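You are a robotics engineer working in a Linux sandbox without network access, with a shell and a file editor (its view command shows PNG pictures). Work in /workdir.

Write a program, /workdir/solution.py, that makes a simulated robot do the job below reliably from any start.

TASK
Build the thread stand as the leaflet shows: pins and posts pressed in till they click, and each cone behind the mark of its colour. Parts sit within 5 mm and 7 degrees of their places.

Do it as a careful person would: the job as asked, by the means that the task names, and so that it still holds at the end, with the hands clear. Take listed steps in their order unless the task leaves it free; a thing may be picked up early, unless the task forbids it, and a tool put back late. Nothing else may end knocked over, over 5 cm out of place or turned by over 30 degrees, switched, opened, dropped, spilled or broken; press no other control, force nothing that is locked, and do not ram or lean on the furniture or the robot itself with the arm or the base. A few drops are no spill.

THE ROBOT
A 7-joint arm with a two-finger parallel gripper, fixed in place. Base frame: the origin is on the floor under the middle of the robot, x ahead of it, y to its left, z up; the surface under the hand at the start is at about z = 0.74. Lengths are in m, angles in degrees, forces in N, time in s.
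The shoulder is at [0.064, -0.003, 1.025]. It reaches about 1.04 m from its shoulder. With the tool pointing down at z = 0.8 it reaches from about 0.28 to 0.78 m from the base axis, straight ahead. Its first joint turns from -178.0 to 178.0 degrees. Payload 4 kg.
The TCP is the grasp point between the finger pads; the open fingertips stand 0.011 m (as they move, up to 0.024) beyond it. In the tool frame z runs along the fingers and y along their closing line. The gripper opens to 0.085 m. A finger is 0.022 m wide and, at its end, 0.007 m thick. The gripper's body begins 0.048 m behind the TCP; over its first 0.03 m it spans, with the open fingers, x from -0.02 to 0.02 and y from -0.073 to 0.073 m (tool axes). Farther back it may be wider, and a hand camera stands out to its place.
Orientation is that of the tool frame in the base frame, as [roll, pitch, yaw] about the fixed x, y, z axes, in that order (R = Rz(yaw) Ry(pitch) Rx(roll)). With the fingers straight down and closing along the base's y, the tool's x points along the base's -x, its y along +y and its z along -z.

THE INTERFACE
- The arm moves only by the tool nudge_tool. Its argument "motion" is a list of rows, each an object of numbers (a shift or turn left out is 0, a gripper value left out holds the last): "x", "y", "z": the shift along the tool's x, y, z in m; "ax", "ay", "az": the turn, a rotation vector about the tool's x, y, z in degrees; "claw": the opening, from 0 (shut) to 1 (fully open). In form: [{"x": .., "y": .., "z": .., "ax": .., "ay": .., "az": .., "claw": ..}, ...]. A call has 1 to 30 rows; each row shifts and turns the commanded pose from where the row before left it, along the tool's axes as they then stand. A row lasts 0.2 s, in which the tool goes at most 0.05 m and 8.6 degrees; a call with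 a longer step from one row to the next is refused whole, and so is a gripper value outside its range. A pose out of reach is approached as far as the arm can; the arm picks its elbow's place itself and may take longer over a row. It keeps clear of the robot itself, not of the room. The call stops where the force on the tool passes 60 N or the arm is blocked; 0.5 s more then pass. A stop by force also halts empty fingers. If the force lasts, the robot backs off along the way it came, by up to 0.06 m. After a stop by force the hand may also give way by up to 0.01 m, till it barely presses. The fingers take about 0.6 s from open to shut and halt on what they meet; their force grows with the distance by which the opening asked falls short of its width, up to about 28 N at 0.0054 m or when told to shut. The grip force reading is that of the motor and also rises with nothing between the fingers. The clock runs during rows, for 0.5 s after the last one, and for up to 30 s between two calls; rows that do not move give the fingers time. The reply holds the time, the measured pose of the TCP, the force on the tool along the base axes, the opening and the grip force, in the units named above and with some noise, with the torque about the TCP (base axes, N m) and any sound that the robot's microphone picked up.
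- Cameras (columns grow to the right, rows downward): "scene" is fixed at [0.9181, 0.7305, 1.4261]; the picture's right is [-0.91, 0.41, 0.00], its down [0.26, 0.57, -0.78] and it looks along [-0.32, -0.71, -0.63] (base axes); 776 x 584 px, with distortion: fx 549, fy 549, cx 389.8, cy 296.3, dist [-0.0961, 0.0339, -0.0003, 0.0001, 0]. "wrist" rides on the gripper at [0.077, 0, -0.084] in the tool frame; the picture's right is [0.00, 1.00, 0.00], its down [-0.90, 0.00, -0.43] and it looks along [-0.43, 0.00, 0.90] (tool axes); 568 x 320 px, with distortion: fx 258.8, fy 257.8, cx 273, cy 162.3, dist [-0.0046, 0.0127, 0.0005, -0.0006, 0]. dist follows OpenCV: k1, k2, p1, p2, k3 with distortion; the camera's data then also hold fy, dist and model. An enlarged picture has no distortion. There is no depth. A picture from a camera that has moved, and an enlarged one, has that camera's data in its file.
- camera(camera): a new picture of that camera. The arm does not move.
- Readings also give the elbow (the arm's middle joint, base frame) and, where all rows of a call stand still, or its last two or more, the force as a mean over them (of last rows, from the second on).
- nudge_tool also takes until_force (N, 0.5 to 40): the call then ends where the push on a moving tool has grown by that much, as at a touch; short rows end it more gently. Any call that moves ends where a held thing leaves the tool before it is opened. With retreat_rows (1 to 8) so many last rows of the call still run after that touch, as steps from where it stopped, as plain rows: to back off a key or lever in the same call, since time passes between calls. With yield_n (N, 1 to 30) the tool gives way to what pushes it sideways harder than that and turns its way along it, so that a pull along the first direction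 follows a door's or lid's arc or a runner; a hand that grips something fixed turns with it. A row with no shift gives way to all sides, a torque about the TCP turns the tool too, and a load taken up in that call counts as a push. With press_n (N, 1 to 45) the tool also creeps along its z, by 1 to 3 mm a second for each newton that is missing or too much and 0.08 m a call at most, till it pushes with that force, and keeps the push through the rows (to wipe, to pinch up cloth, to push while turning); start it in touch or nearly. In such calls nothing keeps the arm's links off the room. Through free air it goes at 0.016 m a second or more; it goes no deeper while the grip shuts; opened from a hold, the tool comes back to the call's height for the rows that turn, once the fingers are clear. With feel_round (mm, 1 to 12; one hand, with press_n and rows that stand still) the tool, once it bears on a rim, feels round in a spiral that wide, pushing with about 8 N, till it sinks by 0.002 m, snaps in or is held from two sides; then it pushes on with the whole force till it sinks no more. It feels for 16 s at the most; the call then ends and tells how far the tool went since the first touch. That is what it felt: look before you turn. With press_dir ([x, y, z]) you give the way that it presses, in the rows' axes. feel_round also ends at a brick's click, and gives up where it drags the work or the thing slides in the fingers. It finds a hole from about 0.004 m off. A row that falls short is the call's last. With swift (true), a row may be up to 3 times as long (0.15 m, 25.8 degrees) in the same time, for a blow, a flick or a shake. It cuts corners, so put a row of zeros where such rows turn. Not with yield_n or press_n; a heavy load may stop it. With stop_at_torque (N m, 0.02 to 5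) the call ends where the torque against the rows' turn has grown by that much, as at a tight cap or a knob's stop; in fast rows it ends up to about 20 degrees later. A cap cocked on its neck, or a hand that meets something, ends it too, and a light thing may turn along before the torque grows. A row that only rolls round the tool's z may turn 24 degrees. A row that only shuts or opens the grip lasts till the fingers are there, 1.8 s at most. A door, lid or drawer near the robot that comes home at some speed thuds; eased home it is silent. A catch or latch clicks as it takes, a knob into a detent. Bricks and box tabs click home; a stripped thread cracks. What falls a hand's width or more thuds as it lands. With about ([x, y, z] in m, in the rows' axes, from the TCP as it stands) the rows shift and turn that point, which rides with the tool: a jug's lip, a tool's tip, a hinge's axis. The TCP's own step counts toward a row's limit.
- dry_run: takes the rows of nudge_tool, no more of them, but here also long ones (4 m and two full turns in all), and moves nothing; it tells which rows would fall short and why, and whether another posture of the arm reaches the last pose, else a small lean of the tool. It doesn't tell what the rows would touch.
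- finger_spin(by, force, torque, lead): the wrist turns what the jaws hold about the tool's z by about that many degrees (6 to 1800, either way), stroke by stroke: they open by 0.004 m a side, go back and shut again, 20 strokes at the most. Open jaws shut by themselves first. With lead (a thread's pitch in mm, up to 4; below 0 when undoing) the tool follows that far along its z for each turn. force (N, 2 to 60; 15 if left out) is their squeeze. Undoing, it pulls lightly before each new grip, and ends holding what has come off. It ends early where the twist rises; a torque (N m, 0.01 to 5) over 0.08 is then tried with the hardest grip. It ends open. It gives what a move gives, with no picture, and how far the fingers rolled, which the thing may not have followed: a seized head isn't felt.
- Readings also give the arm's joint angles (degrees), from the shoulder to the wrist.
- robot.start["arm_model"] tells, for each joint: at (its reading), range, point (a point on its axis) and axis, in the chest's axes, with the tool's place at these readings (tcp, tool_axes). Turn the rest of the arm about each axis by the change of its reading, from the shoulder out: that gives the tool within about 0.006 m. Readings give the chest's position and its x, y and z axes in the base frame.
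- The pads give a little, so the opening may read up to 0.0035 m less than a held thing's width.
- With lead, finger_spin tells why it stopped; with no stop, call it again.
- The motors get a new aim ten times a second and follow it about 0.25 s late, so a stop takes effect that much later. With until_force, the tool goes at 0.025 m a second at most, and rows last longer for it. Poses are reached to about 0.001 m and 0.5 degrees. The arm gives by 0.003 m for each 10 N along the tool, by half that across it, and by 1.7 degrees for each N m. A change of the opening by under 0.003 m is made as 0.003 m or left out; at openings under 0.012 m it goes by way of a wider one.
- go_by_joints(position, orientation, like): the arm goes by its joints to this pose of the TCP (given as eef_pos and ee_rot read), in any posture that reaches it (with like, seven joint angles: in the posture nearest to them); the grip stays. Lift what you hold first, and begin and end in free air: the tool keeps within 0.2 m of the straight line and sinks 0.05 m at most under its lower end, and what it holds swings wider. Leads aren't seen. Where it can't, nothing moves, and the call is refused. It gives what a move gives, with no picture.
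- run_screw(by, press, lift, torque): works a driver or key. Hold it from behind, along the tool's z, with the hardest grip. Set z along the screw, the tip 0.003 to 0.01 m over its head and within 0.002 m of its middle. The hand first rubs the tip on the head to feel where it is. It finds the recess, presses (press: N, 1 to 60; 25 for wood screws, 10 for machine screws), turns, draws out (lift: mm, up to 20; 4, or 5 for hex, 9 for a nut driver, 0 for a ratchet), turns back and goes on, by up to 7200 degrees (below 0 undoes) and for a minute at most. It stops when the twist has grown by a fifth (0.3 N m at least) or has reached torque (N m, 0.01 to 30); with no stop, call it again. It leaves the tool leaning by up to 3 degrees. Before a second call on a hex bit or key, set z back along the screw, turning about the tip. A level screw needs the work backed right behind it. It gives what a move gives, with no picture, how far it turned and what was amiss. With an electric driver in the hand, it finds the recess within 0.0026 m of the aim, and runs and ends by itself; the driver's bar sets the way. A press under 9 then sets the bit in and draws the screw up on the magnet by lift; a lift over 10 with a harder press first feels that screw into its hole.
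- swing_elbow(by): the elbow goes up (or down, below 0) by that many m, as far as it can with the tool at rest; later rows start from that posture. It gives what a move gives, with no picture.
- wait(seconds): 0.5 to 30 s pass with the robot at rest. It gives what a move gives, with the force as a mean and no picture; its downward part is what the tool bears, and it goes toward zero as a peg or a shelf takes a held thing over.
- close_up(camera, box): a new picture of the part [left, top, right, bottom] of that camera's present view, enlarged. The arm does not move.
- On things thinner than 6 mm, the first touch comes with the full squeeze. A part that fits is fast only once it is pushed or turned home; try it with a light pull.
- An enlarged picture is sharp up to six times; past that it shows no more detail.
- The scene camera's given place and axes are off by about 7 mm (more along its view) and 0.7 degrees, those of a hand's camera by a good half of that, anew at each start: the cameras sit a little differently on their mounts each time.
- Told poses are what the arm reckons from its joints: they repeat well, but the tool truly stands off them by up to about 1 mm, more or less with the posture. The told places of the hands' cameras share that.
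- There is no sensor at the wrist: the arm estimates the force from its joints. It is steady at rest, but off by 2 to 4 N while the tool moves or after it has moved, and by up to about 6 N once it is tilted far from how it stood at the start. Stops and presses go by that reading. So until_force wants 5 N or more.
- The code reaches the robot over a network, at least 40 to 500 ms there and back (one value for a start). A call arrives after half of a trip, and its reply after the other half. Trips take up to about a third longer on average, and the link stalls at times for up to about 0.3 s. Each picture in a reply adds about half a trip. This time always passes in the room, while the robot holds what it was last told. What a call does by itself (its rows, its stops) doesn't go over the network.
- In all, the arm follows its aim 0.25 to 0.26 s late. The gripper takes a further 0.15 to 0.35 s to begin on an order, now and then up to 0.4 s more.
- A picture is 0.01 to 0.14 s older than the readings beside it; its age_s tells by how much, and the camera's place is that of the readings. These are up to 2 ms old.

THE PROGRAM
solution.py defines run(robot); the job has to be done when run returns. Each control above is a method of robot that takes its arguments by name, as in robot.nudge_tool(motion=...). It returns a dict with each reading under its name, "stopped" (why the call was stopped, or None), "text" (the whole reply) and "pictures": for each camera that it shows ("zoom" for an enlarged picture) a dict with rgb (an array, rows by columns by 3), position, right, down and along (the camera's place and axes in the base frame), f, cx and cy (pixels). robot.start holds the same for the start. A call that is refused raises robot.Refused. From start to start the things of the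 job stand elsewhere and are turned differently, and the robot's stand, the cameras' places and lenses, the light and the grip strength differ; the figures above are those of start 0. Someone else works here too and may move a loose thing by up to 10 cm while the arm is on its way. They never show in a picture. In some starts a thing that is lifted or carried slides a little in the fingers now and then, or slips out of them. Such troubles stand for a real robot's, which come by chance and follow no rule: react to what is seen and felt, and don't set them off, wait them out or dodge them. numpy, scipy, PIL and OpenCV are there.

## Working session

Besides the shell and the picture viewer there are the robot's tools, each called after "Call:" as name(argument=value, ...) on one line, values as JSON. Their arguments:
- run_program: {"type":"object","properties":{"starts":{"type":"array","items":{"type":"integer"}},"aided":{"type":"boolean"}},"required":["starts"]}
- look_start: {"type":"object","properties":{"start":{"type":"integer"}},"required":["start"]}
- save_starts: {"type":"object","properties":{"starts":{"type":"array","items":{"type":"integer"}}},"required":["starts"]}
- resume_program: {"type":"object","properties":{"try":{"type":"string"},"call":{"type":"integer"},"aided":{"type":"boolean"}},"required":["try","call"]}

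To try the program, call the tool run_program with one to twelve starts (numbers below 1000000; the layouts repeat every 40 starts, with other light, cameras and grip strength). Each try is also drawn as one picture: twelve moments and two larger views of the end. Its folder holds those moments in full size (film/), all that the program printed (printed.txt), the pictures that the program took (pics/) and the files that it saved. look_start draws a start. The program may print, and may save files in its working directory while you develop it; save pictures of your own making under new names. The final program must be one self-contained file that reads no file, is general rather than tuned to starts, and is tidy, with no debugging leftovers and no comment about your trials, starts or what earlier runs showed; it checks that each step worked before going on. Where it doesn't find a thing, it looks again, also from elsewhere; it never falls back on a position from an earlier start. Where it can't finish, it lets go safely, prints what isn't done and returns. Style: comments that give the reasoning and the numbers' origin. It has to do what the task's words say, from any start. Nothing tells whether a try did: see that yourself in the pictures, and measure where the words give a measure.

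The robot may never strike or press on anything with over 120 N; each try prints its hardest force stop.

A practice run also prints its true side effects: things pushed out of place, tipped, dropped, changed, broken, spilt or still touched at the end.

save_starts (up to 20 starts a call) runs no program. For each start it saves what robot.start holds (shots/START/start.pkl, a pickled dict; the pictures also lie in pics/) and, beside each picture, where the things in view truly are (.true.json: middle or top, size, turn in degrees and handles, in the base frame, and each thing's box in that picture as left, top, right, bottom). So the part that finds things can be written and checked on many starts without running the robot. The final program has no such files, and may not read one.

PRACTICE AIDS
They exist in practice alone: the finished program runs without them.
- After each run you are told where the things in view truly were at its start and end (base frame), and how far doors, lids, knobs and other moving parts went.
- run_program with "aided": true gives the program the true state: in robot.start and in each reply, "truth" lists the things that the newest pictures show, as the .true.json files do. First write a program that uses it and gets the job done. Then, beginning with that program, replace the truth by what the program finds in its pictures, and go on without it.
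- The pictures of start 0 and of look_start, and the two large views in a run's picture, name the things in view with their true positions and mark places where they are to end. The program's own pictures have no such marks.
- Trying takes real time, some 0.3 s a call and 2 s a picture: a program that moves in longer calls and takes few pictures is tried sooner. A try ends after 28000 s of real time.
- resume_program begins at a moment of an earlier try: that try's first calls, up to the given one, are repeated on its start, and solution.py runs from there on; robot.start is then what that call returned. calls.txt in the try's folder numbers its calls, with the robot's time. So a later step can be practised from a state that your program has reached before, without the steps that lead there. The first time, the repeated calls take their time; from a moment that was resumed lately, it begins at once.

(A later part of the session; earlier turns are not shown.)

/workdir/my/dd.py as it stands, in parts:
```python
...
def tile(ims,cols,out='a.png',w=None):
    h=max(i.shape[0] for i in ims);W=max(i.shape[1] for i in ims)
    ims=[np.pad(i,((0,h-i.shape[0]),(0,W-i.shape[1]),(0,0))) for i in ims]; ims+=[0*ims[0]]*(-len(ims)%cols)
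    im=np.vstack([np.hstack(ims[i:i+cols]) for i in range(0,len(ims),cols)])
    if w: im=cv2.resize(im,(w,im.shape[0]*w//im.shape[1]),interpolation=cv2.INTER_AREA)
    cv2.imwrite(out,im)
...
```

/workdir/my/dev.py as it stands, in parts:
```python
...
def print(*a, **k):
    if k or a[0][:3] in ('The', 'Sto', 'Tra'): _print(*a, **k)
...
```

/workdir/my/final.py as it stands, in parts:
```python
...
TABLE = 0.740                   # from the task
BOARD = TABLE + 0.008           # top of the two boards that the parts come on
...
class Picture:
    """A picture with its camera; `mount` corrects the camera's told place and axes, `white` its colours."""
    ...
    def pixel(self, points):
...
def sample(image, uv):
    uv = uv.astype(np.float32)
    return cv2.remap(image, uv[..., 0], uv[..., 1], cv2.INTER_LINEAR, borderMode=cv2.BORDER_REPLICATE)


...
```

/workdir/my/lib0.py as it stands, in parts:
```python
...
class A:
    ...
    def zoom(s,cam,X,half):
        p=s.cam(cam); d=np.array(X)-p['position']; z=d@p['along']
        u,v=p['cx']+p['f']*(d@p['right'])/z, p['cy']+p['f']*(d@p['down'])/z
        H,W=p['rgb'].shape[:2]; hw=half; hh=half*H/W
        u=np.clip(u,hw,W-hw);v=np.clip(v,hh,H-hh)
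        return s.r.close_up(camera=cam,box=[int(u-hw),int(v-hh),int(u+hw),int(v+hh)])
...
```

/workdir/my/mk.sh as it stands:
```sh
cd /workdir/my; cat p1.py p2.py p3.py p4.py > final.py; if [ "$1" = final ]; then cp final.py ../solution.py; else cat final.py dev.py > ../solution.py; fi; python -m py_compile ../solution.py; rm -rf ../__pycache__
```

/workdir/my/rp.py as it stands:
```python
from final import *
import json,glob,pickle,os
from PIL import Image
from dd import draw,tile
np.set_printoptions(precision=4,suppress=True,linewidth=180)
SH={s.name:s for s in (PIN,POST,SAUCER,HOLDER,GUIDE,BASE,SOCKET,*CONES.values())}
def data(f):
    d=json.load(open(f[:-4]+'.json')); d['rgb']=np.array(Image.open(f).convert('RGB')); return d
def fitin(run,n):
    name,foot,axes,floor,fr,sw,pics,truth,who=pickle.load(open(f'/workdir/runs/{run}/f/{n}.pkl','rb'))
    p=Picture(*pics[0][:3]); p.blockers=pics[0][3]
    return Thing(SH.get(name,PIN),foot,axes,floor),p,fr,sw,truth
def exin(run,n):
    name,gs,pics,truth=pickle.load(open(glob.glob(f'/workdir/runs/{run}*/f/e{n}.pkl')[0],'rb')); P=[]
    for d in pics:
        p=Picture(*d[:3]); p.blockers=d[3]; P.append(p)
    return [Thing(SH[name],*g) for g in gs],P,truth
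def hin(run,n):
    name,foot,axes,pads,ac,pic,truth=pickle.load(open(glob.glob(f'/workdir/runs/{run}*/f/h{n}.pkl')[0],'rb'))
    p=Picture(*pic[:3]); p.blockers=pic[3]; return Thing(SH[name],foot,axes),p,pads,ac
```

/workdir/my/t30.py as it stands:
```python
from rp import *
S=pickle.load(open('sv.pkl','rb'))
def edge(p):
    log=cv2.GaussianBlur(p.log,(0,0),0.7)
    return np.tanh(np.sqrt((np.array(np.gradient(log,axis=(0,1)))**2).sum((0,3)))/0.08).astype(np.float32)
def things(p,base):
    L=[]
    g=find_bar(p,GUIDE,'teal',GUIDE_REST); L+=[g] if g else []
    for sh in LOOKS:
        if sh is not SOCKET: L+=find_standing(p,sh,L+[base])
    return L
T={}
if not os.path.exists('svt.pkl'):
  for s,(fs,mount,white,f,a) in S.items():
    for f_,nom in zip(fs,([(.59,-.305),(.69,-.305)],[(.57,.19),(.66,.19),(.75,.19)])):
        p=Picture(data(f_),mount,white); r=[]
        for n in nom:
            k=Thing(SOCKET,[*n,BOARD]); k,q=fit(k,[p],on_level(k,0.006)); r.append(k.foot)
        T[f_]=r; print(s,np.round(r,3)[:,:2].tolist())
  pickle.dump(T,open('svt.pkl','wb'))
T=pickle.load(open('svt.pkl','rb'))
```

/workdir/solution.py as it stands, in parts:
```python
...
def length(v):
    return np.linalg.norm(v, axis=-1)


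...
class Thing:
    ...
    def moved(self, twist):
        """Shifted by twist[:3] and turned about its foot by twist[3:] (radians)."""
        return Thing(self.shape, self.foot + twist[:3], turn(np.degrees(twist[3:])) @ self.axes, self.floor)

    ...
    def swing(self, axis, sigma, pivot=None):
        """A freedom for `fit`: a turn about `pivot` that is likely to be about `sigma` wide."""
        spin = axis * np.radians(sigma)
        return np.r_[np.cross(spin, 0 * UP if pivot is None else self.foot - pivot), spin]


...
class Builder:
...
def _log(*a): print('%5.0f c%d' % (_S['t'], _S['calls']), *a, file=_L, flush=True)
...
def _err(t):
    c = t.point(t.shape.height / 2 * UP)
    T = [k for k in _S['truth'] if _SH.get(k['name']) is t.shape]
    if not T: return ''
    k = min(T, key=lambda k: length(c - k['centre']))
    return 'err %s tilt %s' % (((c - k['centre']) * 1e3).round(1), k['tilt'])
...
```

```bash
cd /workdir; cut -c1-220 runs/049_start245/log.txt | head -50
```

```text
  281 c3 survey (0.55, 0.0) soc(590,-305) pos(590,-305) soc(690,-305) pos(690,-305) soc(570,187) soc(660,187) soc(750,187) gui(660,-365) sau(736,-292) hol(569,247) hol(659,247) hol(749,247) cpu 0.7
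  292 c9  e1 examine saucer True 0.94 3 [ 0.7357 -0.2927  0.7536] lean 0 err [-0.3  1.3  0.6] tilt 0
  292 c9 look_for saucer [ 0.7357 -0.2927  0.7536] cpu 3.2
  296 c11 survey (0.55, -0.28) soc(590,-305) pos(590,-305) soc(690,-305) pos(690,-305) soc(570,187) soc(660,187) soc(750,187) gui(660,-365) hol(569,247) hol(659,247) hol(749,247) sau(736,-290) cpu 0.6
  306 c17  e2 examine saucer True 0.81 3 [ 0.7357 -0.2927  0.7531] lean 0 err [-0.3  1.3  0.1] tilt 0
  306 c17 look_for saucer [ 0.7357 -0.2927  0.7531] cpu 3.1
  320 c21    . touch  [0.7357, -0.2752, 0.7851] F [-0.5, 0.9, -0.6] w 0.0
  320 c21    draw [ 0.7357 -0.2752  0.7851] [-0.5  0.9 -0.6]
  323 c22    draw [ 0.7353 -0.2304  0.7849] [-2.5  0.1  1. ]
  325 c23    draw [ 0.7349 -0.2305  0.845 ] [-1.2  1.2 -2. ]
  325 c23 draw_clear [ 0.7357 -0.2477  0.7476] cpu 0.4
  332 c27  f3 measure_loose saucer q 0.92 [ 0.7354 -0.2524  0.7477] d [-0.3 -4.7  0.1] lean 0.2 err [-0.6  1.6  0.2] tilt 0
  337 c31  f4 measure_loose saucer q 0.93 [ 0.7356 -0.2524  0.7478] d [0.2 0.  0.1] lean 0.2 err [-0.4  1.7  0.3] tilt 0
  344 c34 take True yaw -60 t0 30 w 0.0540 [-10.9, 56.3, 0.2, 69.2, 36.3, 39.6, -74.6] cpu 0.6
  350 c37  f5 check_base base q 0.71 [ 0.6847 -0.0086  0.74  ] d [-0.5  0.1  0. ] lean 0.0 err [-0.3  1.4  0. ] tilt 0
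  350 c38  f6 sight pin q 0.85 [ 0.6809 -0.0871  0.748 ] d [ 0.3 -0.6 -0. ] lean 0.1 err [-0.   0.8 -1.5] tilt 0
  350 c39  h7 held saucer q 0.82 [-1.3 -0.7 -0.1] twist 0.2  err [-1.3  0.5 -0.1] tilt 0
  360 c42    . touch  [0.6759, -0.0899, 0.7862] F [-1.0, 0.6, 1.6] w 0.054
  360 c42 insert -0.078 yaw 20 err [-0.5  0.9 -0.6] tilt 0 cpu 1.1
  366 c47  f8 is_seated saucer q 0.77 [ 0.6814 -0.0872  0.7614] d [ 0.6 -0.5 -0.6] lean 0.0 err [-0.6  0.8 -0.1] tilt 0
  366 c47 install saucer -0.078 [-34.4, 38.9, -39.6, 90.5, 36.3, 36.2, -18.6] cpu 9.2
```

```bash
cd /workdir/my; cat xp2.py; cat xp2.py > xp10.py; cat >> xp10.py <<'E'
_mod = measure_on_deck
def measure_on_deck(rod, picture, pads):
    b = _S['b']; r0 = rod
    rod = rod.moved(rod.swing(b.arm.axes[:, 1], _RNG.choice([-1, 1]) * np.degrees(0.004 / length(pads - rod.foot)), pads))
    r = _mod(rod, picture, pads); _log('   deck: before', r0.foot, 'spoilt', rod.foot, 'after', r.foot, 'lean %.1f' % r.lean, _err(r)); return r
_pi0 = Builder.press_in
def _press(b, y):
    r = _pi0(b, y)
    if not r: _log('   MISS')
    return r
Builder.press_in = _press
E
sh mk.sh; cat xp10.py >> ../solution.py; python smoke.py
```

```text
_DROPS.update(pin=(2,), post=(1,))
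_steps = Builder.steps
Builder.steps = lambda b: [s for s in _steps(b) if s[0] in RODS]
_inst = Builder.install
def _install(b, shape, y):
    try: r = _inst(b, shape, y)
    except Trouble as e:
        _log('XX', shape.name, e); r = False
        if b.held: raise
    if not r: _log('XX skipped', shape.name)
    return True
Builder.install = _install
Stopped, because the base was not found. Not in place: everything.
```

Call:
run_program(starts=[2,7,247], aided=true)

```text
start 2: the program ran to its end; ended at 874 s after 566 calls; force stops 0; side effects: none; picture: runs/050_start2/film.png
truly, at the start (base frame, m): thread stand base middle [0.75, -0.01, 0.751], turned 90.0 degrees; felted saucer middle [0.75, -0.225, 0.753], turned 90.0 degrees; cone holder middle [0.75, 0.247, 0.768], turned 90.0 degrees; red overlocker cone middle [0.66, 0.327, 0.803], turned 90.0 degrees; felted saucer middle [0.66, -0.225, 0.753], turned 90.0 degrees; cone holder middle [0.66, 0.247, 0.768], turned 90.0 degrees; yellow overlocker cone middle [0.57, 0.327, 0.803], turned 90.0 degrees; felted saucer middle [0.57, -0.225, 0.753], turned 90.0 degrees; cone holder middle [0.57, 0.247, 0.768], turned 90.0 degrees; blue overlocker cone middle [0.75, 0.327, 0.803], turned 90.0 degrees; thread guide middle [0.66, -0.365, 0.761], turned 180.0 degrees; spool pin middle [0.75, 0.187, 0.81], turned 90.0 degrees; spool pin middle [0.66, 0.187, 0.81], turned 90.0 degrees; spool pin middle [0.57, 0.187, 0.81], turned 90.0 degrees; tall post middle [0.69, -0.305, 0.864], turned 90.0 degrees; tall post middle [0.59, -0.305, 0.864], turned 90.0 degrees
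truly, at the end (base frame, m): thread stand base middle [0.69, -0.009, 0.751], turned 90.0 degrees; felted saucer middle [0.75, -0.225, 0.753], turned 90.0 degrees; cone holder middle [0.75, 0.247, 0.768], turned 90.0 degrees; red overlocker cone middle [0.66, 0.327, 0.803], turned 90.0 degrees; felted saucer middle [0.66, -0.225, 0.753], turned 90.0 degrees; cone holder middle [0.66, 0.247, 0.768], turned 90.0 degrees; yellow overlocker cone middle [0.57, 0.327, 0.803], turned 90.0 degrees; felted saucer middle [0.57, -0.225, 0.753], turned 90.0 degrees; cone holder middle [0.57, 0.247, 0.768], turned 90.0 degrees; blue overlocker cone middle [0.75, 0.327, 0.803], turned 90.0 degrees; thread guide middle [0.66, -0.365, 0.761], turned 180.0 degrees; spool pin middle [0.686, -0.009, 0.811], turned -55.0 degrees; spool pin middle [0.686, 0.069, 0.81], turned 75.0 degrees; spool pin middle [0.685, -0.087, 0.811], turned 75.0 degrees; tall post middle [0.685, -0.144, 0.865], turned 120.0 degrees; tall post middle [0.687, 0.126, 0.865], turned -95.0 degrees
The thread stand is built.

start 7: the program ran to its end; ended at 599 s after 392 calls; force stops 0; side effects: none; picture: runs/050_start7/film.png
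truly, at the start (base frame, m): thread stand base middle [0.75, -0.01, 0.751], turned 90.0 degrees; felted saucer middle [0.75, -0.225, 0.753], turned 90.0 degrees; cone holder middle [0.749, 0.254, 0.768], turned 92.0 degrees; red overlocker cone middle [0.656, 0.332, 0.803], turned 92.0 degrees; felted saucer middle [0.66, -0.225, 0.753], turned 90.0 degrees; cone holder middle [0.659, 0.252, 0.768], turned 92.0 degrees; yellow overlocker cone middle [0.566, 0.329, 0.803], turned 92.0 degrees; felted saucer middle [0.57, -0.225, 0.753], turned 90.0 degrees; cone holder middle [0.569, 0.249, 0.768], turned 92.0 degrees; blue overlocker cone middle [0.746, 0.334, 0.803], turned 92.0 degrees; thread guide middle [0.66, -0.365, 0.761], turned 180.0 degrees; spool pin middle [0.751, 0.194, 0.81], turned 92.0 degrees; spool pin middle [0.661, 0.192, 0.81], turned 92.0 degrees; spool pin middle [0.571, 0.189, 0.81], turned 92.0 degrees; tall post middle [0.69, -0.305, 0.864], turned 90.0 degrees; tall post middle [0.59, -0.305, 0.864], turned 90.0 degrees
truly, at the end (base frame, m): thread stand base middle [0.69, -0.01, 0.751], turned 90.0 degrees; felted saucer middle [0.75, -0.225, 0.753], turned 90.0 degrees; cone holder middle [0.749, 0.254, 0.768], turned 92.0 degrees; red overlocker cone middle [0.656, 0.331, 0.803], turned 92.0 degrees; cone holder middle [0.659, 0.251, 0.768], turned 92.0 degrees; yellow overlocker cone middle [0.566, 0.328, 0.803], turned 92.0 degrees; felted saucer middle [0.57, -0.225, 0.753], turned 90.0 degrees; cone holder middle [0.569, 0.249, 0.768], turned 92.0 degrees; blue overlocker cone middle [0.746, 0.334, 0.803], turned 92.0 degrees; thread guide middle [0.66, -0.365, 0.761], turned 180.0 degrees; spool pin middle [0.685,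 0.068, 0.811], turned 76.0 degrees; spool pin middle [0.665, 0.217, 0.818], turned 85.0 degrees; spool pin middle [0.686, -0.01, 0.811], turned 77.0 degrees; tall post middle [0.715, 0.077, 0.767], turned -51.0 degrees; cone board middle [0.658, 0.269, 0.754], turned 92.0 degrees; thread stand leaflet middle [0.385, -0.01, 0.873], turned 90.0 degrees
Stopped, because the post could not be put in place. Not in place: post, post.

start 247: the program ran to its end; ended at 781 s after 539 calls; force stops 0; side effects: none; picture: runs/050_start247/film.png
truly, at the start (base frame, m): thread stand base middle [0.75, -0.01, 0.751], turned 90.0 degrees; felted saucer middle [0.75, -0.225, 0.753], turned 90.0 degrees; cone holder middle [0.749, 0.254, 0.768], turned 92.0 degrees; red overlocker cone middle [0.656, 0.332, 0.803], turned 92.0 degrees; felted saucer middle [0.66, -0.225, 0.753], turned 90.0 degrees; cone holder middle [0.659, 0.252, 0.768], turned 92.0 degrees; yellow overlocker cone middle [0.566, 0.329, 0.803], turned 92.0 degrees; felted saucer middle [0.57, -0.225, 0.753], turned 90.0 degrees; cone holder middle [0.569, 0.249, 0.768], turned 92.0 degrees; blue overlocker cone middle [0.746, 0.334, 0.803], turned 92.0 degrees; thread guide middle [0.66, -0.365, 0.761], turned 180.0 degrees; spool pin middle [0.751, 0.194, 0.81], turned 92.0 degrees; spool pin middle [0.661, 0.192, 0.81], turned 92.0 degrees; spool pin middle [0.571, 0.189, 0.81], turned 92.0 degrees; tall post middle [0.69, -0.305, 0.864], turned 90.0 degrees; tall post middle [0.59, -0.305, 0.864], turned 90.0 degrees
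truly, at the end (base frame, m): thread stand base middle [0.69, 0.004, 0.751], turned 89.0 degrees; felted saucer middle [0.75, -0.225, 0.753], turned 90.0 degrees; cone holder middle [0.749, 0.254, 0.768], turned 92.0 degrees; red overlocker cone middle [0.656, 0.332, 0.803], turned 92.0 degrees; felted saucer middle [0.66, -0.225, 0.753], turned 90.0 degrees; cone holder middle [0.659, 0.252, 0.768], turned 92.0 degrees; yellow overlocker cone middle [0.566, 0.329, 0.803], turned 92.0 degrees; felted saucer middle [0.57, -0.225, 0.753], turned 90.0 degrees; cone holder middle [0.569, 0.249, 0.768], turned 92.0 degrees; blue overlocker cone middle [0.746, 0.334, 0.803], turned 92.0 degrees; thread guide middle [0.66, -0.365, 0.761], turned 180.0 degrees; spool pin middle [0.687, 0.082, 0.811], turned 76.0 degrees; spool pin middle [0.685, -0.075, 0.811], turned -119.0 degrees; spool pin middle [0.686, 0.004, 0.811], turned 76.0 degrees; tall post middle [0.684, -0.131, 0.865], turned 120.0 degrees; tall post middle [0.688, 0.139, 0.865], turned 60.0 degrees
The thread stand is built.
```

```bash
cd /workdir; for d in runs/050_*; do echo == $d; grep -E "deck|MISS|!!|install|Error|look_for.*\[" $d/log.txt | cut -c1-200; done
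```

```text
== runs/050_start2
  122 c72 install pin 0.078 [-12.8, 37.2, -33.5, 90.5, 41.1, 37.8, -39.4] cpu 2.4
  141 c82 !! insert it slipped out of the fingers [ 0.6683 -0.0097  1.0039] [-22.9, 38.0, -41.3, 71.5, 28.9, 64.6, -17.8]
  243 c140 look_for pin [ 0.5355 -0.0213  0.744 ] cpu 23.5
  277 c160  f77 measure_on_deck stub q 0.71 [ 0.6656 -0.0103  0.762 ] d [-2.  -4.7  0. ] lean 0.0 
  277 c160    deck: before [ 0.6676 -0.0094  0.7646] spoilt [ 0.6676 -0.0056  0.7657] after [ 0.6656 -0.0103  0.762 ] lean 3.3 err [-0.3 -3.2 -0.6] tilt 178
  307 c183  f78 measure_on_deck stub q 0.60 [ 0.6683 -0.0117  0.762 ] d [ 0.5 -5.2  0. ] lean 0.0 
  307 c183    deck: before [ 0.6678 -0.0104  0.7575] spoilt [ 0.6678 -0.0065  0.7584] after [ 0.6683 -0.0117  0.762 ] lean 1.4 err [ 0.7 -6.3 -0.5] tilt 176
  309 c184 !! insert it does not click [ 0.6678 -0.0275  0.8671] [-30.1, 62.4, -22.4, 55.3, -21.2, 78.0, -65.1]
  369 c214  f86 measure_on_deck stub q 1.00 [ 0.6669 -0.0103  0.762 ] d [-0.7 -3.3  0. ] lean 0.0 
  369 c214    deck: before [ 0.667  -0.0107  0.7602] spoilt [ 0.6676 -0.0069  0.7613] after [ 0.6669 -0.0103  0.762 ] lean 3.0 err [-0.1 -3.6 -0.6] tilt 0
  396 c231 install pin 0.0 [19.2, 34.4, 32.2, 93.0, -34.5, 35.6, 29.1] cpu 28.5
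  436 c261 install pin -0.078 [7.5, 34.8, 28.8, 91.0, -36.7, 37.9, 38.7] cpu 3.0
  458 c273 !! insert it slipped out of the fingers [0.6568 0.0644 1.0164] [32.8, 31.1, 41.1, 79.9, -22.3, 56.7, 5.2]
  474 c285 look_for post [0.6022 0.0614 0.7559] cpu 7.7
  528 c313  f126 measure_on_deck stub q 0.50 [0.667  0.1287 0.762 ] d [-0.1 -0.   0. ] lean 0.0 
  528 c313    deck: before [0.6677 0.1248 0.7614] spoilt [0.6671 0.1288 0.7615] after [0.6671 0.1288 0.762 ] lean 1.4 err [ 0.9 -5.9  0.5] tilt 4
  540 c323    MISS
  550 c331    MISS
  559 c339    MISS
  569 c347    MISS
  578 c355    MISS
  585 c361    MISS
  595 c369    MISS
  604 c377    MISS
  614 c385    MISS
  624 c393    MISS
  633 c401    MISS
  643 c409    MISS
  651 c416    MISS
  661 c424    MISS
  670 c432    MISS
  680 c440    MISS
  690 c448    MISS
  700 c456    MISS
  710 c464    MISS
  719 c472    MISS
  728 c480    MISS
  736 c486    MISS
  736 c486 !! insert it does not find its way in [0.6742 0.1091 0.9336] [-13.2, 58.5, -12.9, 48.4, -30.0, 86.9, -69.7]
  803 c519  f156 measure_on_deck stub q 0.81 [0.6673 0.1266 0.762 ] d [-0.3 -2.5  0. ] lean 0.0 
  803 c519    deck: before [0.6683 0.1253 0.7612] spoilt [0.6676 0.1292 0.7605] after [0.6673 0.1266 0.762 ] lean 2.9 err [ 0.4 -4.9 -0.6] tilt 1
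  830 c535 install post 0.135 [17.4, 28.0, 5.2, 77.7, 4.2, 50.2, -15.2] cpu 17.6
  871 c565 install post -0.135 [-17.1, 28.5, -1.0, 77.0, -7.8, 50.6, 19.8] cpu 2.9
== runs/050_start247
  138 c85 install pin 0.078 [-10.0, 37.2, -31.9, 89.6, 40.3, 38.6, -40.3] cpu 2.2
  157 c96 !! insert it slipped out of the fingers [0.6673 0.0039 1.0054] [-21.0, 37.9, -40.9, 71.1, 29.2, 65.3, -19.4]
  180 c116 look_for pin [ 0.6688 -0.0686  0.766 ] cpu 7.0
  204 c128 !! insert it slipped out of the fingers [ 0.6822 -0.0017  0.8713] [-50.0, 63.9, -52.0, 84.7, -12.1, 36.5, -86.9]
  348 c239 install pin 0.0 [-9.7, 33.2, -15.4, 91.9, 17.2, 31.5, -13.9] cpu 44.9
  486 c350 look_for pin [0.7167 0.0784 0.766 ] cpu 15.3
  562 c392  f411 measure_on_deck stub q 1.00 [ 0.6656 -0.076   0.762 ] d [1.1 2.4 0. ] lean 0.0 
  562 c392    deck: before [ 0.667  -0.0755  0.7605] spoilt [ 0.6646 -0.0784  0.7593] after [ 0.6656 -0.076   0.762 ] lean 3.5 err [ 1.5  2.6 -0.6] tilt 179
  590 c410 install pin -0.078 [-23.6, 35.2, -23.4, 90.1, 18.6, 33.1, -6.2] cpu 56.6
  612 c422 !! insert it slipped out of the fingers [ 0.615  -0.1568  1.0173] [-27.5, 25.8, -19.3, 83.8, 14.2, 52.5, -15.6]
  636 c443 look_for post [ 0.5304 -0.0674  0.753 ] cpu 9.5
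  676 c464  f443 measure_on_deck stub q 0.87 [0.6702 0.1301 0.762 ] d [ 2.  -4.4  0. ] lean 0.0 
  676 c464    deck: before [0.6668 0.1382 0.7635] spoilt [0.6682 0.1345 0.764 ] after [0.6702 0.1301 0.762 ] lean 6.1 err [-4.1 11.7 -1.2] tilt 0
  693 c477 !! insert it slipped out of the fingers [0.6784 0.1487 0.8658] [23.6, 60.3, -18.3, 56.4, 53.9, 82.8, 59.6]
  739 c510 install post 0.135 [8.4, 29.5, -12.2, 76.2, 17.1, 51.7, -26.0] cpu 15.2
  778 c538 install post -0.135 [-26.1, 29.7, -18.0, 76.5, 4.8, 50.9, 10.1] cpu 3.0
== runs/050_start7
  110 c74 install pin 0.078 [-11.9, 36.9, -31.7, 89.7, 38.7, 38.4, -37.4] cpu 2.3
  127 c84 !! insert it slipped out of the fingers [0.6615 0.1895 0.9961] [-2.3, 41.3, -41.3, 67.0, 32.0, 66.3, -22.3]
  239 c161 install pin 0.0 [-4.0, 32.5, -3.4, 91.9, 1.9, 30.7, -0.3] cpu 24.0
  318 c219 look_for pin [0.6622 0.1969 0.767 ] cpu 30.3
  354 c235 !! take it is no longer where it was [0.6559 0.1646 0.8371] [25.6, 53.3, 22.9, 63.8, -20.1, 66.3, 74.2]
  526 c346 install pin -0.078 [-38.2, 29.7, 34.2, 58.4, -39.2, 86.5, 66.6] cpu 90.9
  546 c356 !! insert it slipped out of the fingers [0.6528 0.0627 1.0164] [32.4, 30.0, 40.1, 81.4, -21.6, 55.4, 5.6]
  564 c373 look_for post [0.7124 0.0754 0.767 ] cpu 9.1
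  578 c382 !! put_down there is no clear way [0.764  0.115  0.8089] [13.5, 72.8, 23.8, 23.8, -22.5, 85.4, 34.4]
  578 c382 !! put_down there is no clear way [0.764  0.115  0.8089] [13.5, 72.8, 23.8, 23.8, -22.5, 85.4, 34.4]
  578 c382 !! put_down there is no clear way [0.764  0.115  0.8089] [13.5, 72.8, 23.8, 23.8, -22.5, 85.4, 34.4]
  578 c382 !! put_down there is no clear way [0.764  0.115  0.8089] [13.5, 72.8, 23.8, 23.8, -22.5, 85.4, 34.4]
  578 c382 !! put_down there is no clear way [0.764  0.115  0.8089] [13.5, 72.8, 23.8, 23.8, -22.5, 85.4, 34.4]
  578 c382 !! put_down there is no clear way [0.764  0.115  0.8089] [13.5, 72.8, 23.8, 23.8, -22.5, 85.4, 34.4]
  578 c382 !! put_down there is no clear way [0.764  0.115  0.8089] [13.5, 72.8, 23.8, 23.8, -22.5, 85.4, 34.4]
  578 c382 !! install the post could not be put in place [0.764  0.115  0.8089] [13.5, 72.8, 23.8, 23.8, -22.5, 85.4, 34.4]
```

```bash
cd /workdir/my; python - <<'E'
from rp import *
I=[cv2.imread(f'/workdir/runs/050_start{s}/f/{n}.jpg') for s,n in ((2,77),(2,78),(2,86),(2,126),(2,156),(247,443))]
tile(I,2,'b.png')
E
```

```text
(no output)
```

View /workdir/my/b.png

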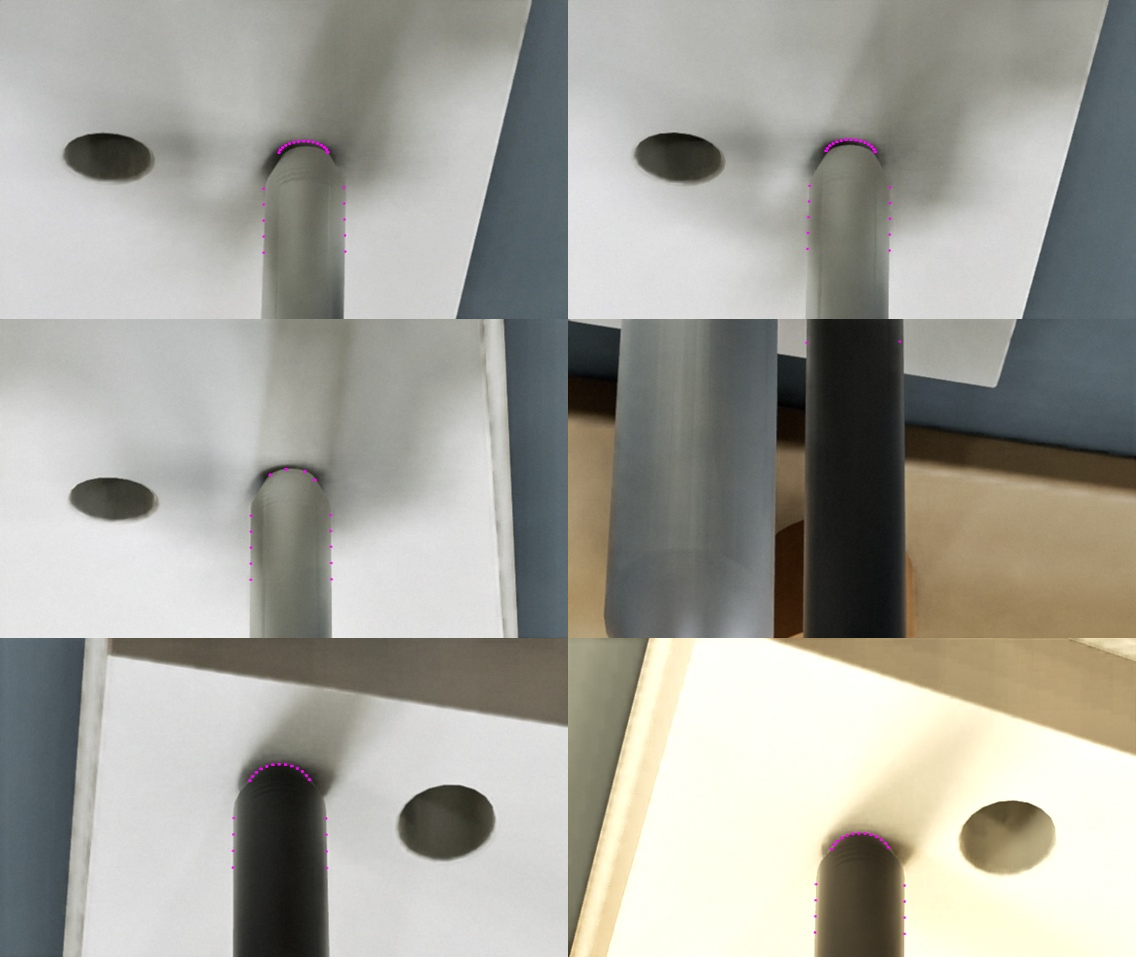

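```bash
cd /workdir; awk '$1>=178 && $1<=215' runs/050_start247/log.txt | cut -c1-190; echo; awk '$1>=630 && $1<=700' runs/050_start247/log.txt | cut -c1-190;  echo; awk '$1>=470 && $1<=530' runs/050_start2/log.txt | cut -c1-190; echo;  awk '$1>=560 && $1<=578' runs/050_start7/log.txt | cut -c1-190 | head -12
```

```text
  180 c116 examine_rod True 0.91 [ 0.6688 -0.0686  0.766 ] lean 90 err [-0.2  0.4  0. ] tilt 90 cpu 1.2
  180 c116 look_for pin [ 0.6688 -0.0686  0.766 ] cpu 7.0
  187 c119  f80 measure_loose pin q 0.80 [ 0.6711 -0.1317  0.766 ] d [ 0.5 -0.7 -0. ] lean 90.0 err [ 0.3 -0.2 -0. ] tilt 90
  188 c121  f81 measure_loose pin q 0.79 [ 0.6712 -0.1324  0.766 ] d [ 0.1 -0.7 -0.1] lean 90.0 err [ 0.4 -0.9 -0.1] tilt 90
  193 c122    . touch  [0.6694, -0.058, 0.7877] F [-1.3, -1.5, 2.4] w 0.0224
  197 c126  h82 held pin q 0.58 [-0.  -0.2 -0.1] twist 0.0  err [ 0.2 -1.5 -0.1] tilt 90
  197 c126 take True yaw -88 t0 -53 w 0.0079 [10.7, 58.0, -2.6, 66.2, 41.6, 69.7, -120.4] cpu 0.7
  204 c128    . stopped in row 21: the held thing left the tool; the commanded pose is now the measured on ['heard: thud'] [0.6822, -0.0017, 0.8713] F [-0.9, -0.9, -0.9] w 0.0
  204 c128 !! insert it slipped out of the fingers [ 0.6822 -0.0017  0.8713] [-50.0, 63.9, -52.0, 84.7, -12.1, 36.5, -86.9]

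  631 c439 examine_rod True 0.64 [ 0.5279 -0.0682  0.753 ] lean 90 err [ 0.9 -0.2  8. ] tilt 90 cpu 1.4
  636 c443 examine_rod True 0.72 [ 0.5304 -0.0674  0.753 ] lean 90 err [3.4 0.6 8. ] tilt 90 cpu 1.5
  636 c443 look_for post [ 0.5304 -0.0674  0.753 ] cpu 9.5
  644 c446  f437 measure_loose post q 0.85 [ 0.5266 -0.1824  0.753 ] d [-4.3  1.5 -0.2] lean 90.0 err [-0.4  2.1  7.9] tilt 90
  645 c448  f438 measure_loose post q 0.81 [ 0.5266 -0.1823  0.7529] d [-0.1  0.1 -0.2] lean 90.1 err [-0.4  2.2  7.8] tilt 90
  652 c452  h439 held post q 0.40 [-0.  0. -0.] twist 0.0 ~slid err [0.7 1.9 7.9] tilt 90
  652 c452 take True yaw -90 t0 -45 w 0.0092 [26.4, 51.3, 11.2, 96.9, 41.4, 56.7, -138.9] cpu 0.6
  668 c457  f440 check_base base q 0.65 [0.688  0.0029 0.74  ] d [-0.4 -0.   0. ] lean 0.0 err [-1.  -0.1  0. ] tilt 0
  668 c458  f441 find_hole hole q 0.00 [0.6849 0.1379 0.762 ] d [0. 0. 0.] lean 0.0 
  668 c459  h442 held post q 0.41 [ 0.1 -0.1  0. ] twist 0.0 ~slid err [-3.1  7.4  1.6] tilt 1
  675 c462    . touch  [0.6617, 0.1545, 0.8912] F [-0.2, -0.7, 3.6] w 0.0092
  676 c463    . touch  [0.6612, 0.1543, 0.8911] F [-0.4, -0.2, 0.9] w 0.0092
  676 c464  f443 measure_on_deck stub q 0.87 [0.6702 0.1301 0.762 ] d [ 2.  -4.4  0. ] lean 0.0 
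  676 c464    deck: before [0.6668 0.1382 0.7635] spoilt [0.6682 0.1345 0.764 ] after [0.6702 0.1301 0.762 ] lean 6.1 err [-4.1 11.7 -1.2] tilt 0
  678 c465 gauge 0.135 ~slid [0.0734 0.0004 0.1093] cpu 0.2
  686 c471    . touch  [0.6809, 0.1496, 0.8808] F [-1.7, -0.4, 1.1] w 0.0089
  693 c477    . stopped in row 2: the held thing left the tool; the commanded pose is now the measured one  [0.6784, 0.1487, 0.8658] F [-1.4, 0.0, 1.2] w 0.0
  693 c477 !! insert it slipped out of the fingers [0.6784 0.1487 0.8658] [23.6, 60.3, -18.3, 56.4, 53.9, 82.8, 59.6]

  474 c285 examine_rod True 0.78 [0.6022 0.0614 0.7559] lean 84 err [ 0.2 -2.6  7.9] tilt 88 cpu 1.6
  474 c285 look_for post [0.6022 0.0614 0.7559] cpu 7.7
  483 c288  f116 measure_loose post q 0.97 [ 0.6261 -0.051   0.7443] d [-0.2  1.  -0.2] lean 84.3 err [ 0.3 -1.5  7.8] tilt 88
  484 c290  f117 measure_loose post q 0.93 [ 0.6258 -0.051   0.7443] d [-0.2 -0.  -0.2] lean 84.4 err [ 0.  -1.5  7.7] tilt 88
  489 c291    . touch  [0.5948, 0.1019, 0.7655] F [0.3, 2.4, 2.4] w 0.0241
  494 c295  h118 held post q 0.48 [ 0.   0.3 -0.2] twist 0.1 ~slid err [-0.  -0.9  7.5] tilt 88
  494 c295 take True yaw -78 t0 -45 w 0.0095 [35.3, 56.1, 8.9, 78.1, 33.4, 63.9, -127.7] cpu 0.7
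  503 c299  f119 check_base base q 0.00 [ 0.6893 -0.0099  0.74  ] d [0. 0. 0.] lean 0.0 err [-0.7  0.1  0. ] tilt 0
  503 c300  f120 find_hole hole q 0.00 [0.6862 0.1251 0.762 ] d [0. 0. 0.] lean 0.0 
  511 c303  f121 find_bar base q 0.97 [ 0.6892 -0.0098  0.74  ] d [0.3 1.4 0. ] lean 0.0 err [-0.8  0.2  0. ] tilt 0
  511 c303  f122 find_base base q 0.98 [ 0.6892 -0.0098  0.74  ] d [-0.  0.  0.] lean 0.0 err [-0.8  0.2  0. ] tilt 0
  520 c306  f123 check_base base q 0.00 [ 0.6892 -0.0098  0.74  ] d [0. 0. 0.] lean 0.0 err [-0.8  0.2  0. ] tilt 0
  520 c307  f124 find_hole hole q 0.00 [0.6862 0.1252 0.762 ] d [0. 0. 0.] lean 0.0 
  520 c308  h125 held post q 0.45 [0.1 0.  0. ] twist 0.1 ~slid err [ 1.4 -7.9 -1.4] tilt 4
  526 c311    . touch  [0.6697, 0.1179, 0.9188] F [0.7, 2.3, -0.7] w 0.0095
  528 c312    . touch  [0.6698, 0.1179, 0.9187] F [1.1, 2.4, -0.8] w 0.0095
  528 c313  f126 measure_on_deck stub q 0.50 [0.667  0.1287 0.762 ] d [-0.1 -0.   0. ] lean 0.0 
  528 c313    deck: before [0.6677 0.1248 0.7614] spoilt [0.6671 0.1288 0.7615] after [0.6671 0.1288 0.762 ] lean 1.4 err [ 0.9 -5.9  0.5] tilt 4
  530 c314 gauge 0.135 ~slid [0.1027 0.0003 0.1189] cpu 0.1

  564 c373 examine_rod True 0.77 [0.7124 0.0754 0.767 ] lean 90 err [-1.6 -2.6  0. ] tilt 90 cpu 1.4
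  564 c373 look_for post [0.7124 0.0754 0.767 ] cpu 9.1
  569 c376  f399 measure_loose post q 0.56 [0.6231 0.0031 0.767 ] d [ 2.2 -0.1 -0.5] lean 90.1 err [ 0.3 -2.3 -0.3] tilt 90
  570 c378  f400 measure_loose post q 0.59 [0.623  0.0029 0.7669] d [-0.1 -0.2 -0.6] lean 90.3 err [ 0.2 -2.5 -0.6] tilt 90
  578 c382  h401 held post q 0.60 [ 0.8  0.8 -3.1] twist 1.6  err [-0.6 -2.5 -5.1] tilt 90
  578 c382 take False yaw 39 t0 88 w 0.0092 [13.5, 72.8, 23.8, 23.8, -22.5, 85.4, 34.4] cpu 2.1
  578 c382 !! put_down there is no clear way [0.764  0.115  0.8089] [13.5, 72.8, 23.8, 23.8, -22.5, 85.4, 34.4]
  578 c382 !! put_down there is no clear way [0.764  0.115  0.8089] [13.5, 72.8, 23.8, 23.8, -22.5, 85.4, 34.4]
  578 c382 !! put_down there is no clear way [0.764  0.115  0.8089] [13.5, 72.8, 23.8, 23.8, -22.5, 85.4, 34.4]
  578 c382 !! put_down there is no clear way [0.764  0.115  0.8089] [13.5, 72.8, 23.8, 23.8, -22.5, 85.4, 34.4]
  578 c382 !! put_down there is no clear way [0.764  0.115  0.8089] [13.5, 72.8, 23.8, 23.8, -22.5, 85.4, 34.4]
  578 c382 !! put_down there is no clear way [0.764  0.115  0.8089] [13.5, 72.8, 23.8, 23.8, -22.5, 85.4, 34.4]
```

```bash
cd /workdir/my; cat > t34.py <<'E'
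from t30 import *
for s,(fs,mount,white,f,a) in S.items():
    R=os.path.dirname(fs[0]); F=sorted(glob.glob(R+'/*zoom.png'))
    p=Picture(data(F[0])); px=p.rgb.reshape(-1,3); w=np.median(px[px.min(1)>=np.percentile(px.min(1),95)],0); 
    t=np.median(sample(p.rgb,p.pixel(np.array([[[x,y,TABLE] for x in np.linspace(.81,.83,5)] for y in np.linspace(-.2,.2,20)]))).reshape(-1,3),0)
    q=Picture(data(fs[1]),mount,white); g=np.array([[[x,y,BOARD] for x in np.linspace(.54,.78,30)] for y in (.21,.215,.28)]); l=sample(q.log,q.pixel(g)).reshape(-1,3)
    q=Picture(data(F[1]),mount,white); g=np.array([[[x,y,TABLE] for x in np.linspace(.52,.68,20)] for y in np.linspace(-.15,.13,20)]); m=sample(q.log,q.pixel(g)).reshape(-1,3)
    r=t/white; print(s,w,(r/r[1]).round(2),'wood r-b',np.percentile(l[:,0]-l[:,2],[5,50]).round(2),'table',np.percentile(m[:,0]-m[:,2],[50,99]).round(2))
E
python t34.py
```

```text
247 [255. 255. 255.] [1.01 1.   0.84] wood r-b [0.3  0.46] table [0.19 0.25]
246 [229. 229. 222.] [0.94 1.   0.99] wood r-b [0.26 0.34] table [-0.06 -0.02]
245 [195. 189. 175.] [0.97 1.   0.99] wood r-b [0.29 0.4 ] table [-0.02  0.03]
244 [217. 211. 198.] [0.93 1.   0.99] wood r-b [0.27 0.35] table [-0.06 -0.01]
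243 [240. 229. 216.] [0.95 1.   1.01] wood r-b [0.25 0.34] table [-0.05  0.  ]
242 [226. 219. 198.] [0.94 1.   1.01] wood r-b [0.36 0.44] table [-0.06  0.05]
241 [235. 230. 224.] [0.93 1.   1.05] wood r-b [0.19 0.27] table [-0.11 -0.08]
240 [246. 243. 230.] [0.95 1.   0.98] wood r-b [0.31 0.4 ] table [-0.02  0.02]
239 [218. 214. 200.] [0.91 1.   1.04] wood r-b [0.36 0.44] table [-0.11  0.03]
238 [217. 211. 187.] [0.93 1.   0.97] wood r-b [0.33 0.43] table [-0.03  0.03]
237 [255. 255. 255.] [0.97 1.   0.91] wood r-b [0.33 0.42] table [0.05 0.11]
236 [240. 225. 201.] [0.96 1.   0.99] wood r-b [0.37 0.46] table [-0.02  0.06]
38 [231. 224. 214.] [0.9  1.   1.02] wood r-b [0.27 0.37] table [-0.11 -0.05]
226 [214. 210. 196.] [0.95 1.   0.97] wood r-b [0.39 0.48] table [-0.03  0.06]
19 [231. 218. 198.] [1.01 1.   0.95] wood r-b [0.27 0.36] table [0.04 0.09]
3 [215. 218. 206.] [0.89 1.   1.  ] wood r-b [0.28 0.38] table [-0.11 -0.02]
231 [237. 236. 217.] [0.93 1.   0.99] wood r-b [0.33 0.41] table [-0.07 -0.  ]
12 [250. 245. 233.] [0.92 1.   1.01] wood r-b [0.24 0.33] table [-0.08 -0.02]
235 [255. 255. 249.] [0.94 1.   0.98] wood r-b [0.3  0.39] table [-0.03  0.01]
234 [236. 234. 222.] [0.94 1.   0.99] wood r-b [0.29 0.37] table [-0.05  0.01]
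233 [198. 198. 181.] [0.93 1.   1.01] wood r-b [0.37 0.46] table [-0.12  0.06]
232 [232. 224. 211.] [0.93 1.   0.99] wood r-b [0.26 0.34] table [-0.06 -0.01]
230 [254. 245. 228.] [0.91 1.   1.01] wood r-b [0.27 0.37] table [-0.08 -0.01]
229 [208. 201. 184.] [0.94 1.   1.04] wood r-b [0.28 0.36] table [-0.04  0.03]
228 [226. 227. 217.] [0.92 1.   0.99] wood r-b [0.19 0.29] table [-0.05  0.01]
227 [237. 236. 223.] [0.95 1.   0.97] wood r-b [0.29 0.38] table [-0.01  0.05]
225 [181. 181. 169.] [0.9  1.   1.01] wood r-b [0.32 0.38] table [-0.07 -0.03]
224 [255. 254. 241.] [0.95 1.   1.  ] wood r-b [0.29 0.38] table [-0.05  0.02]
```

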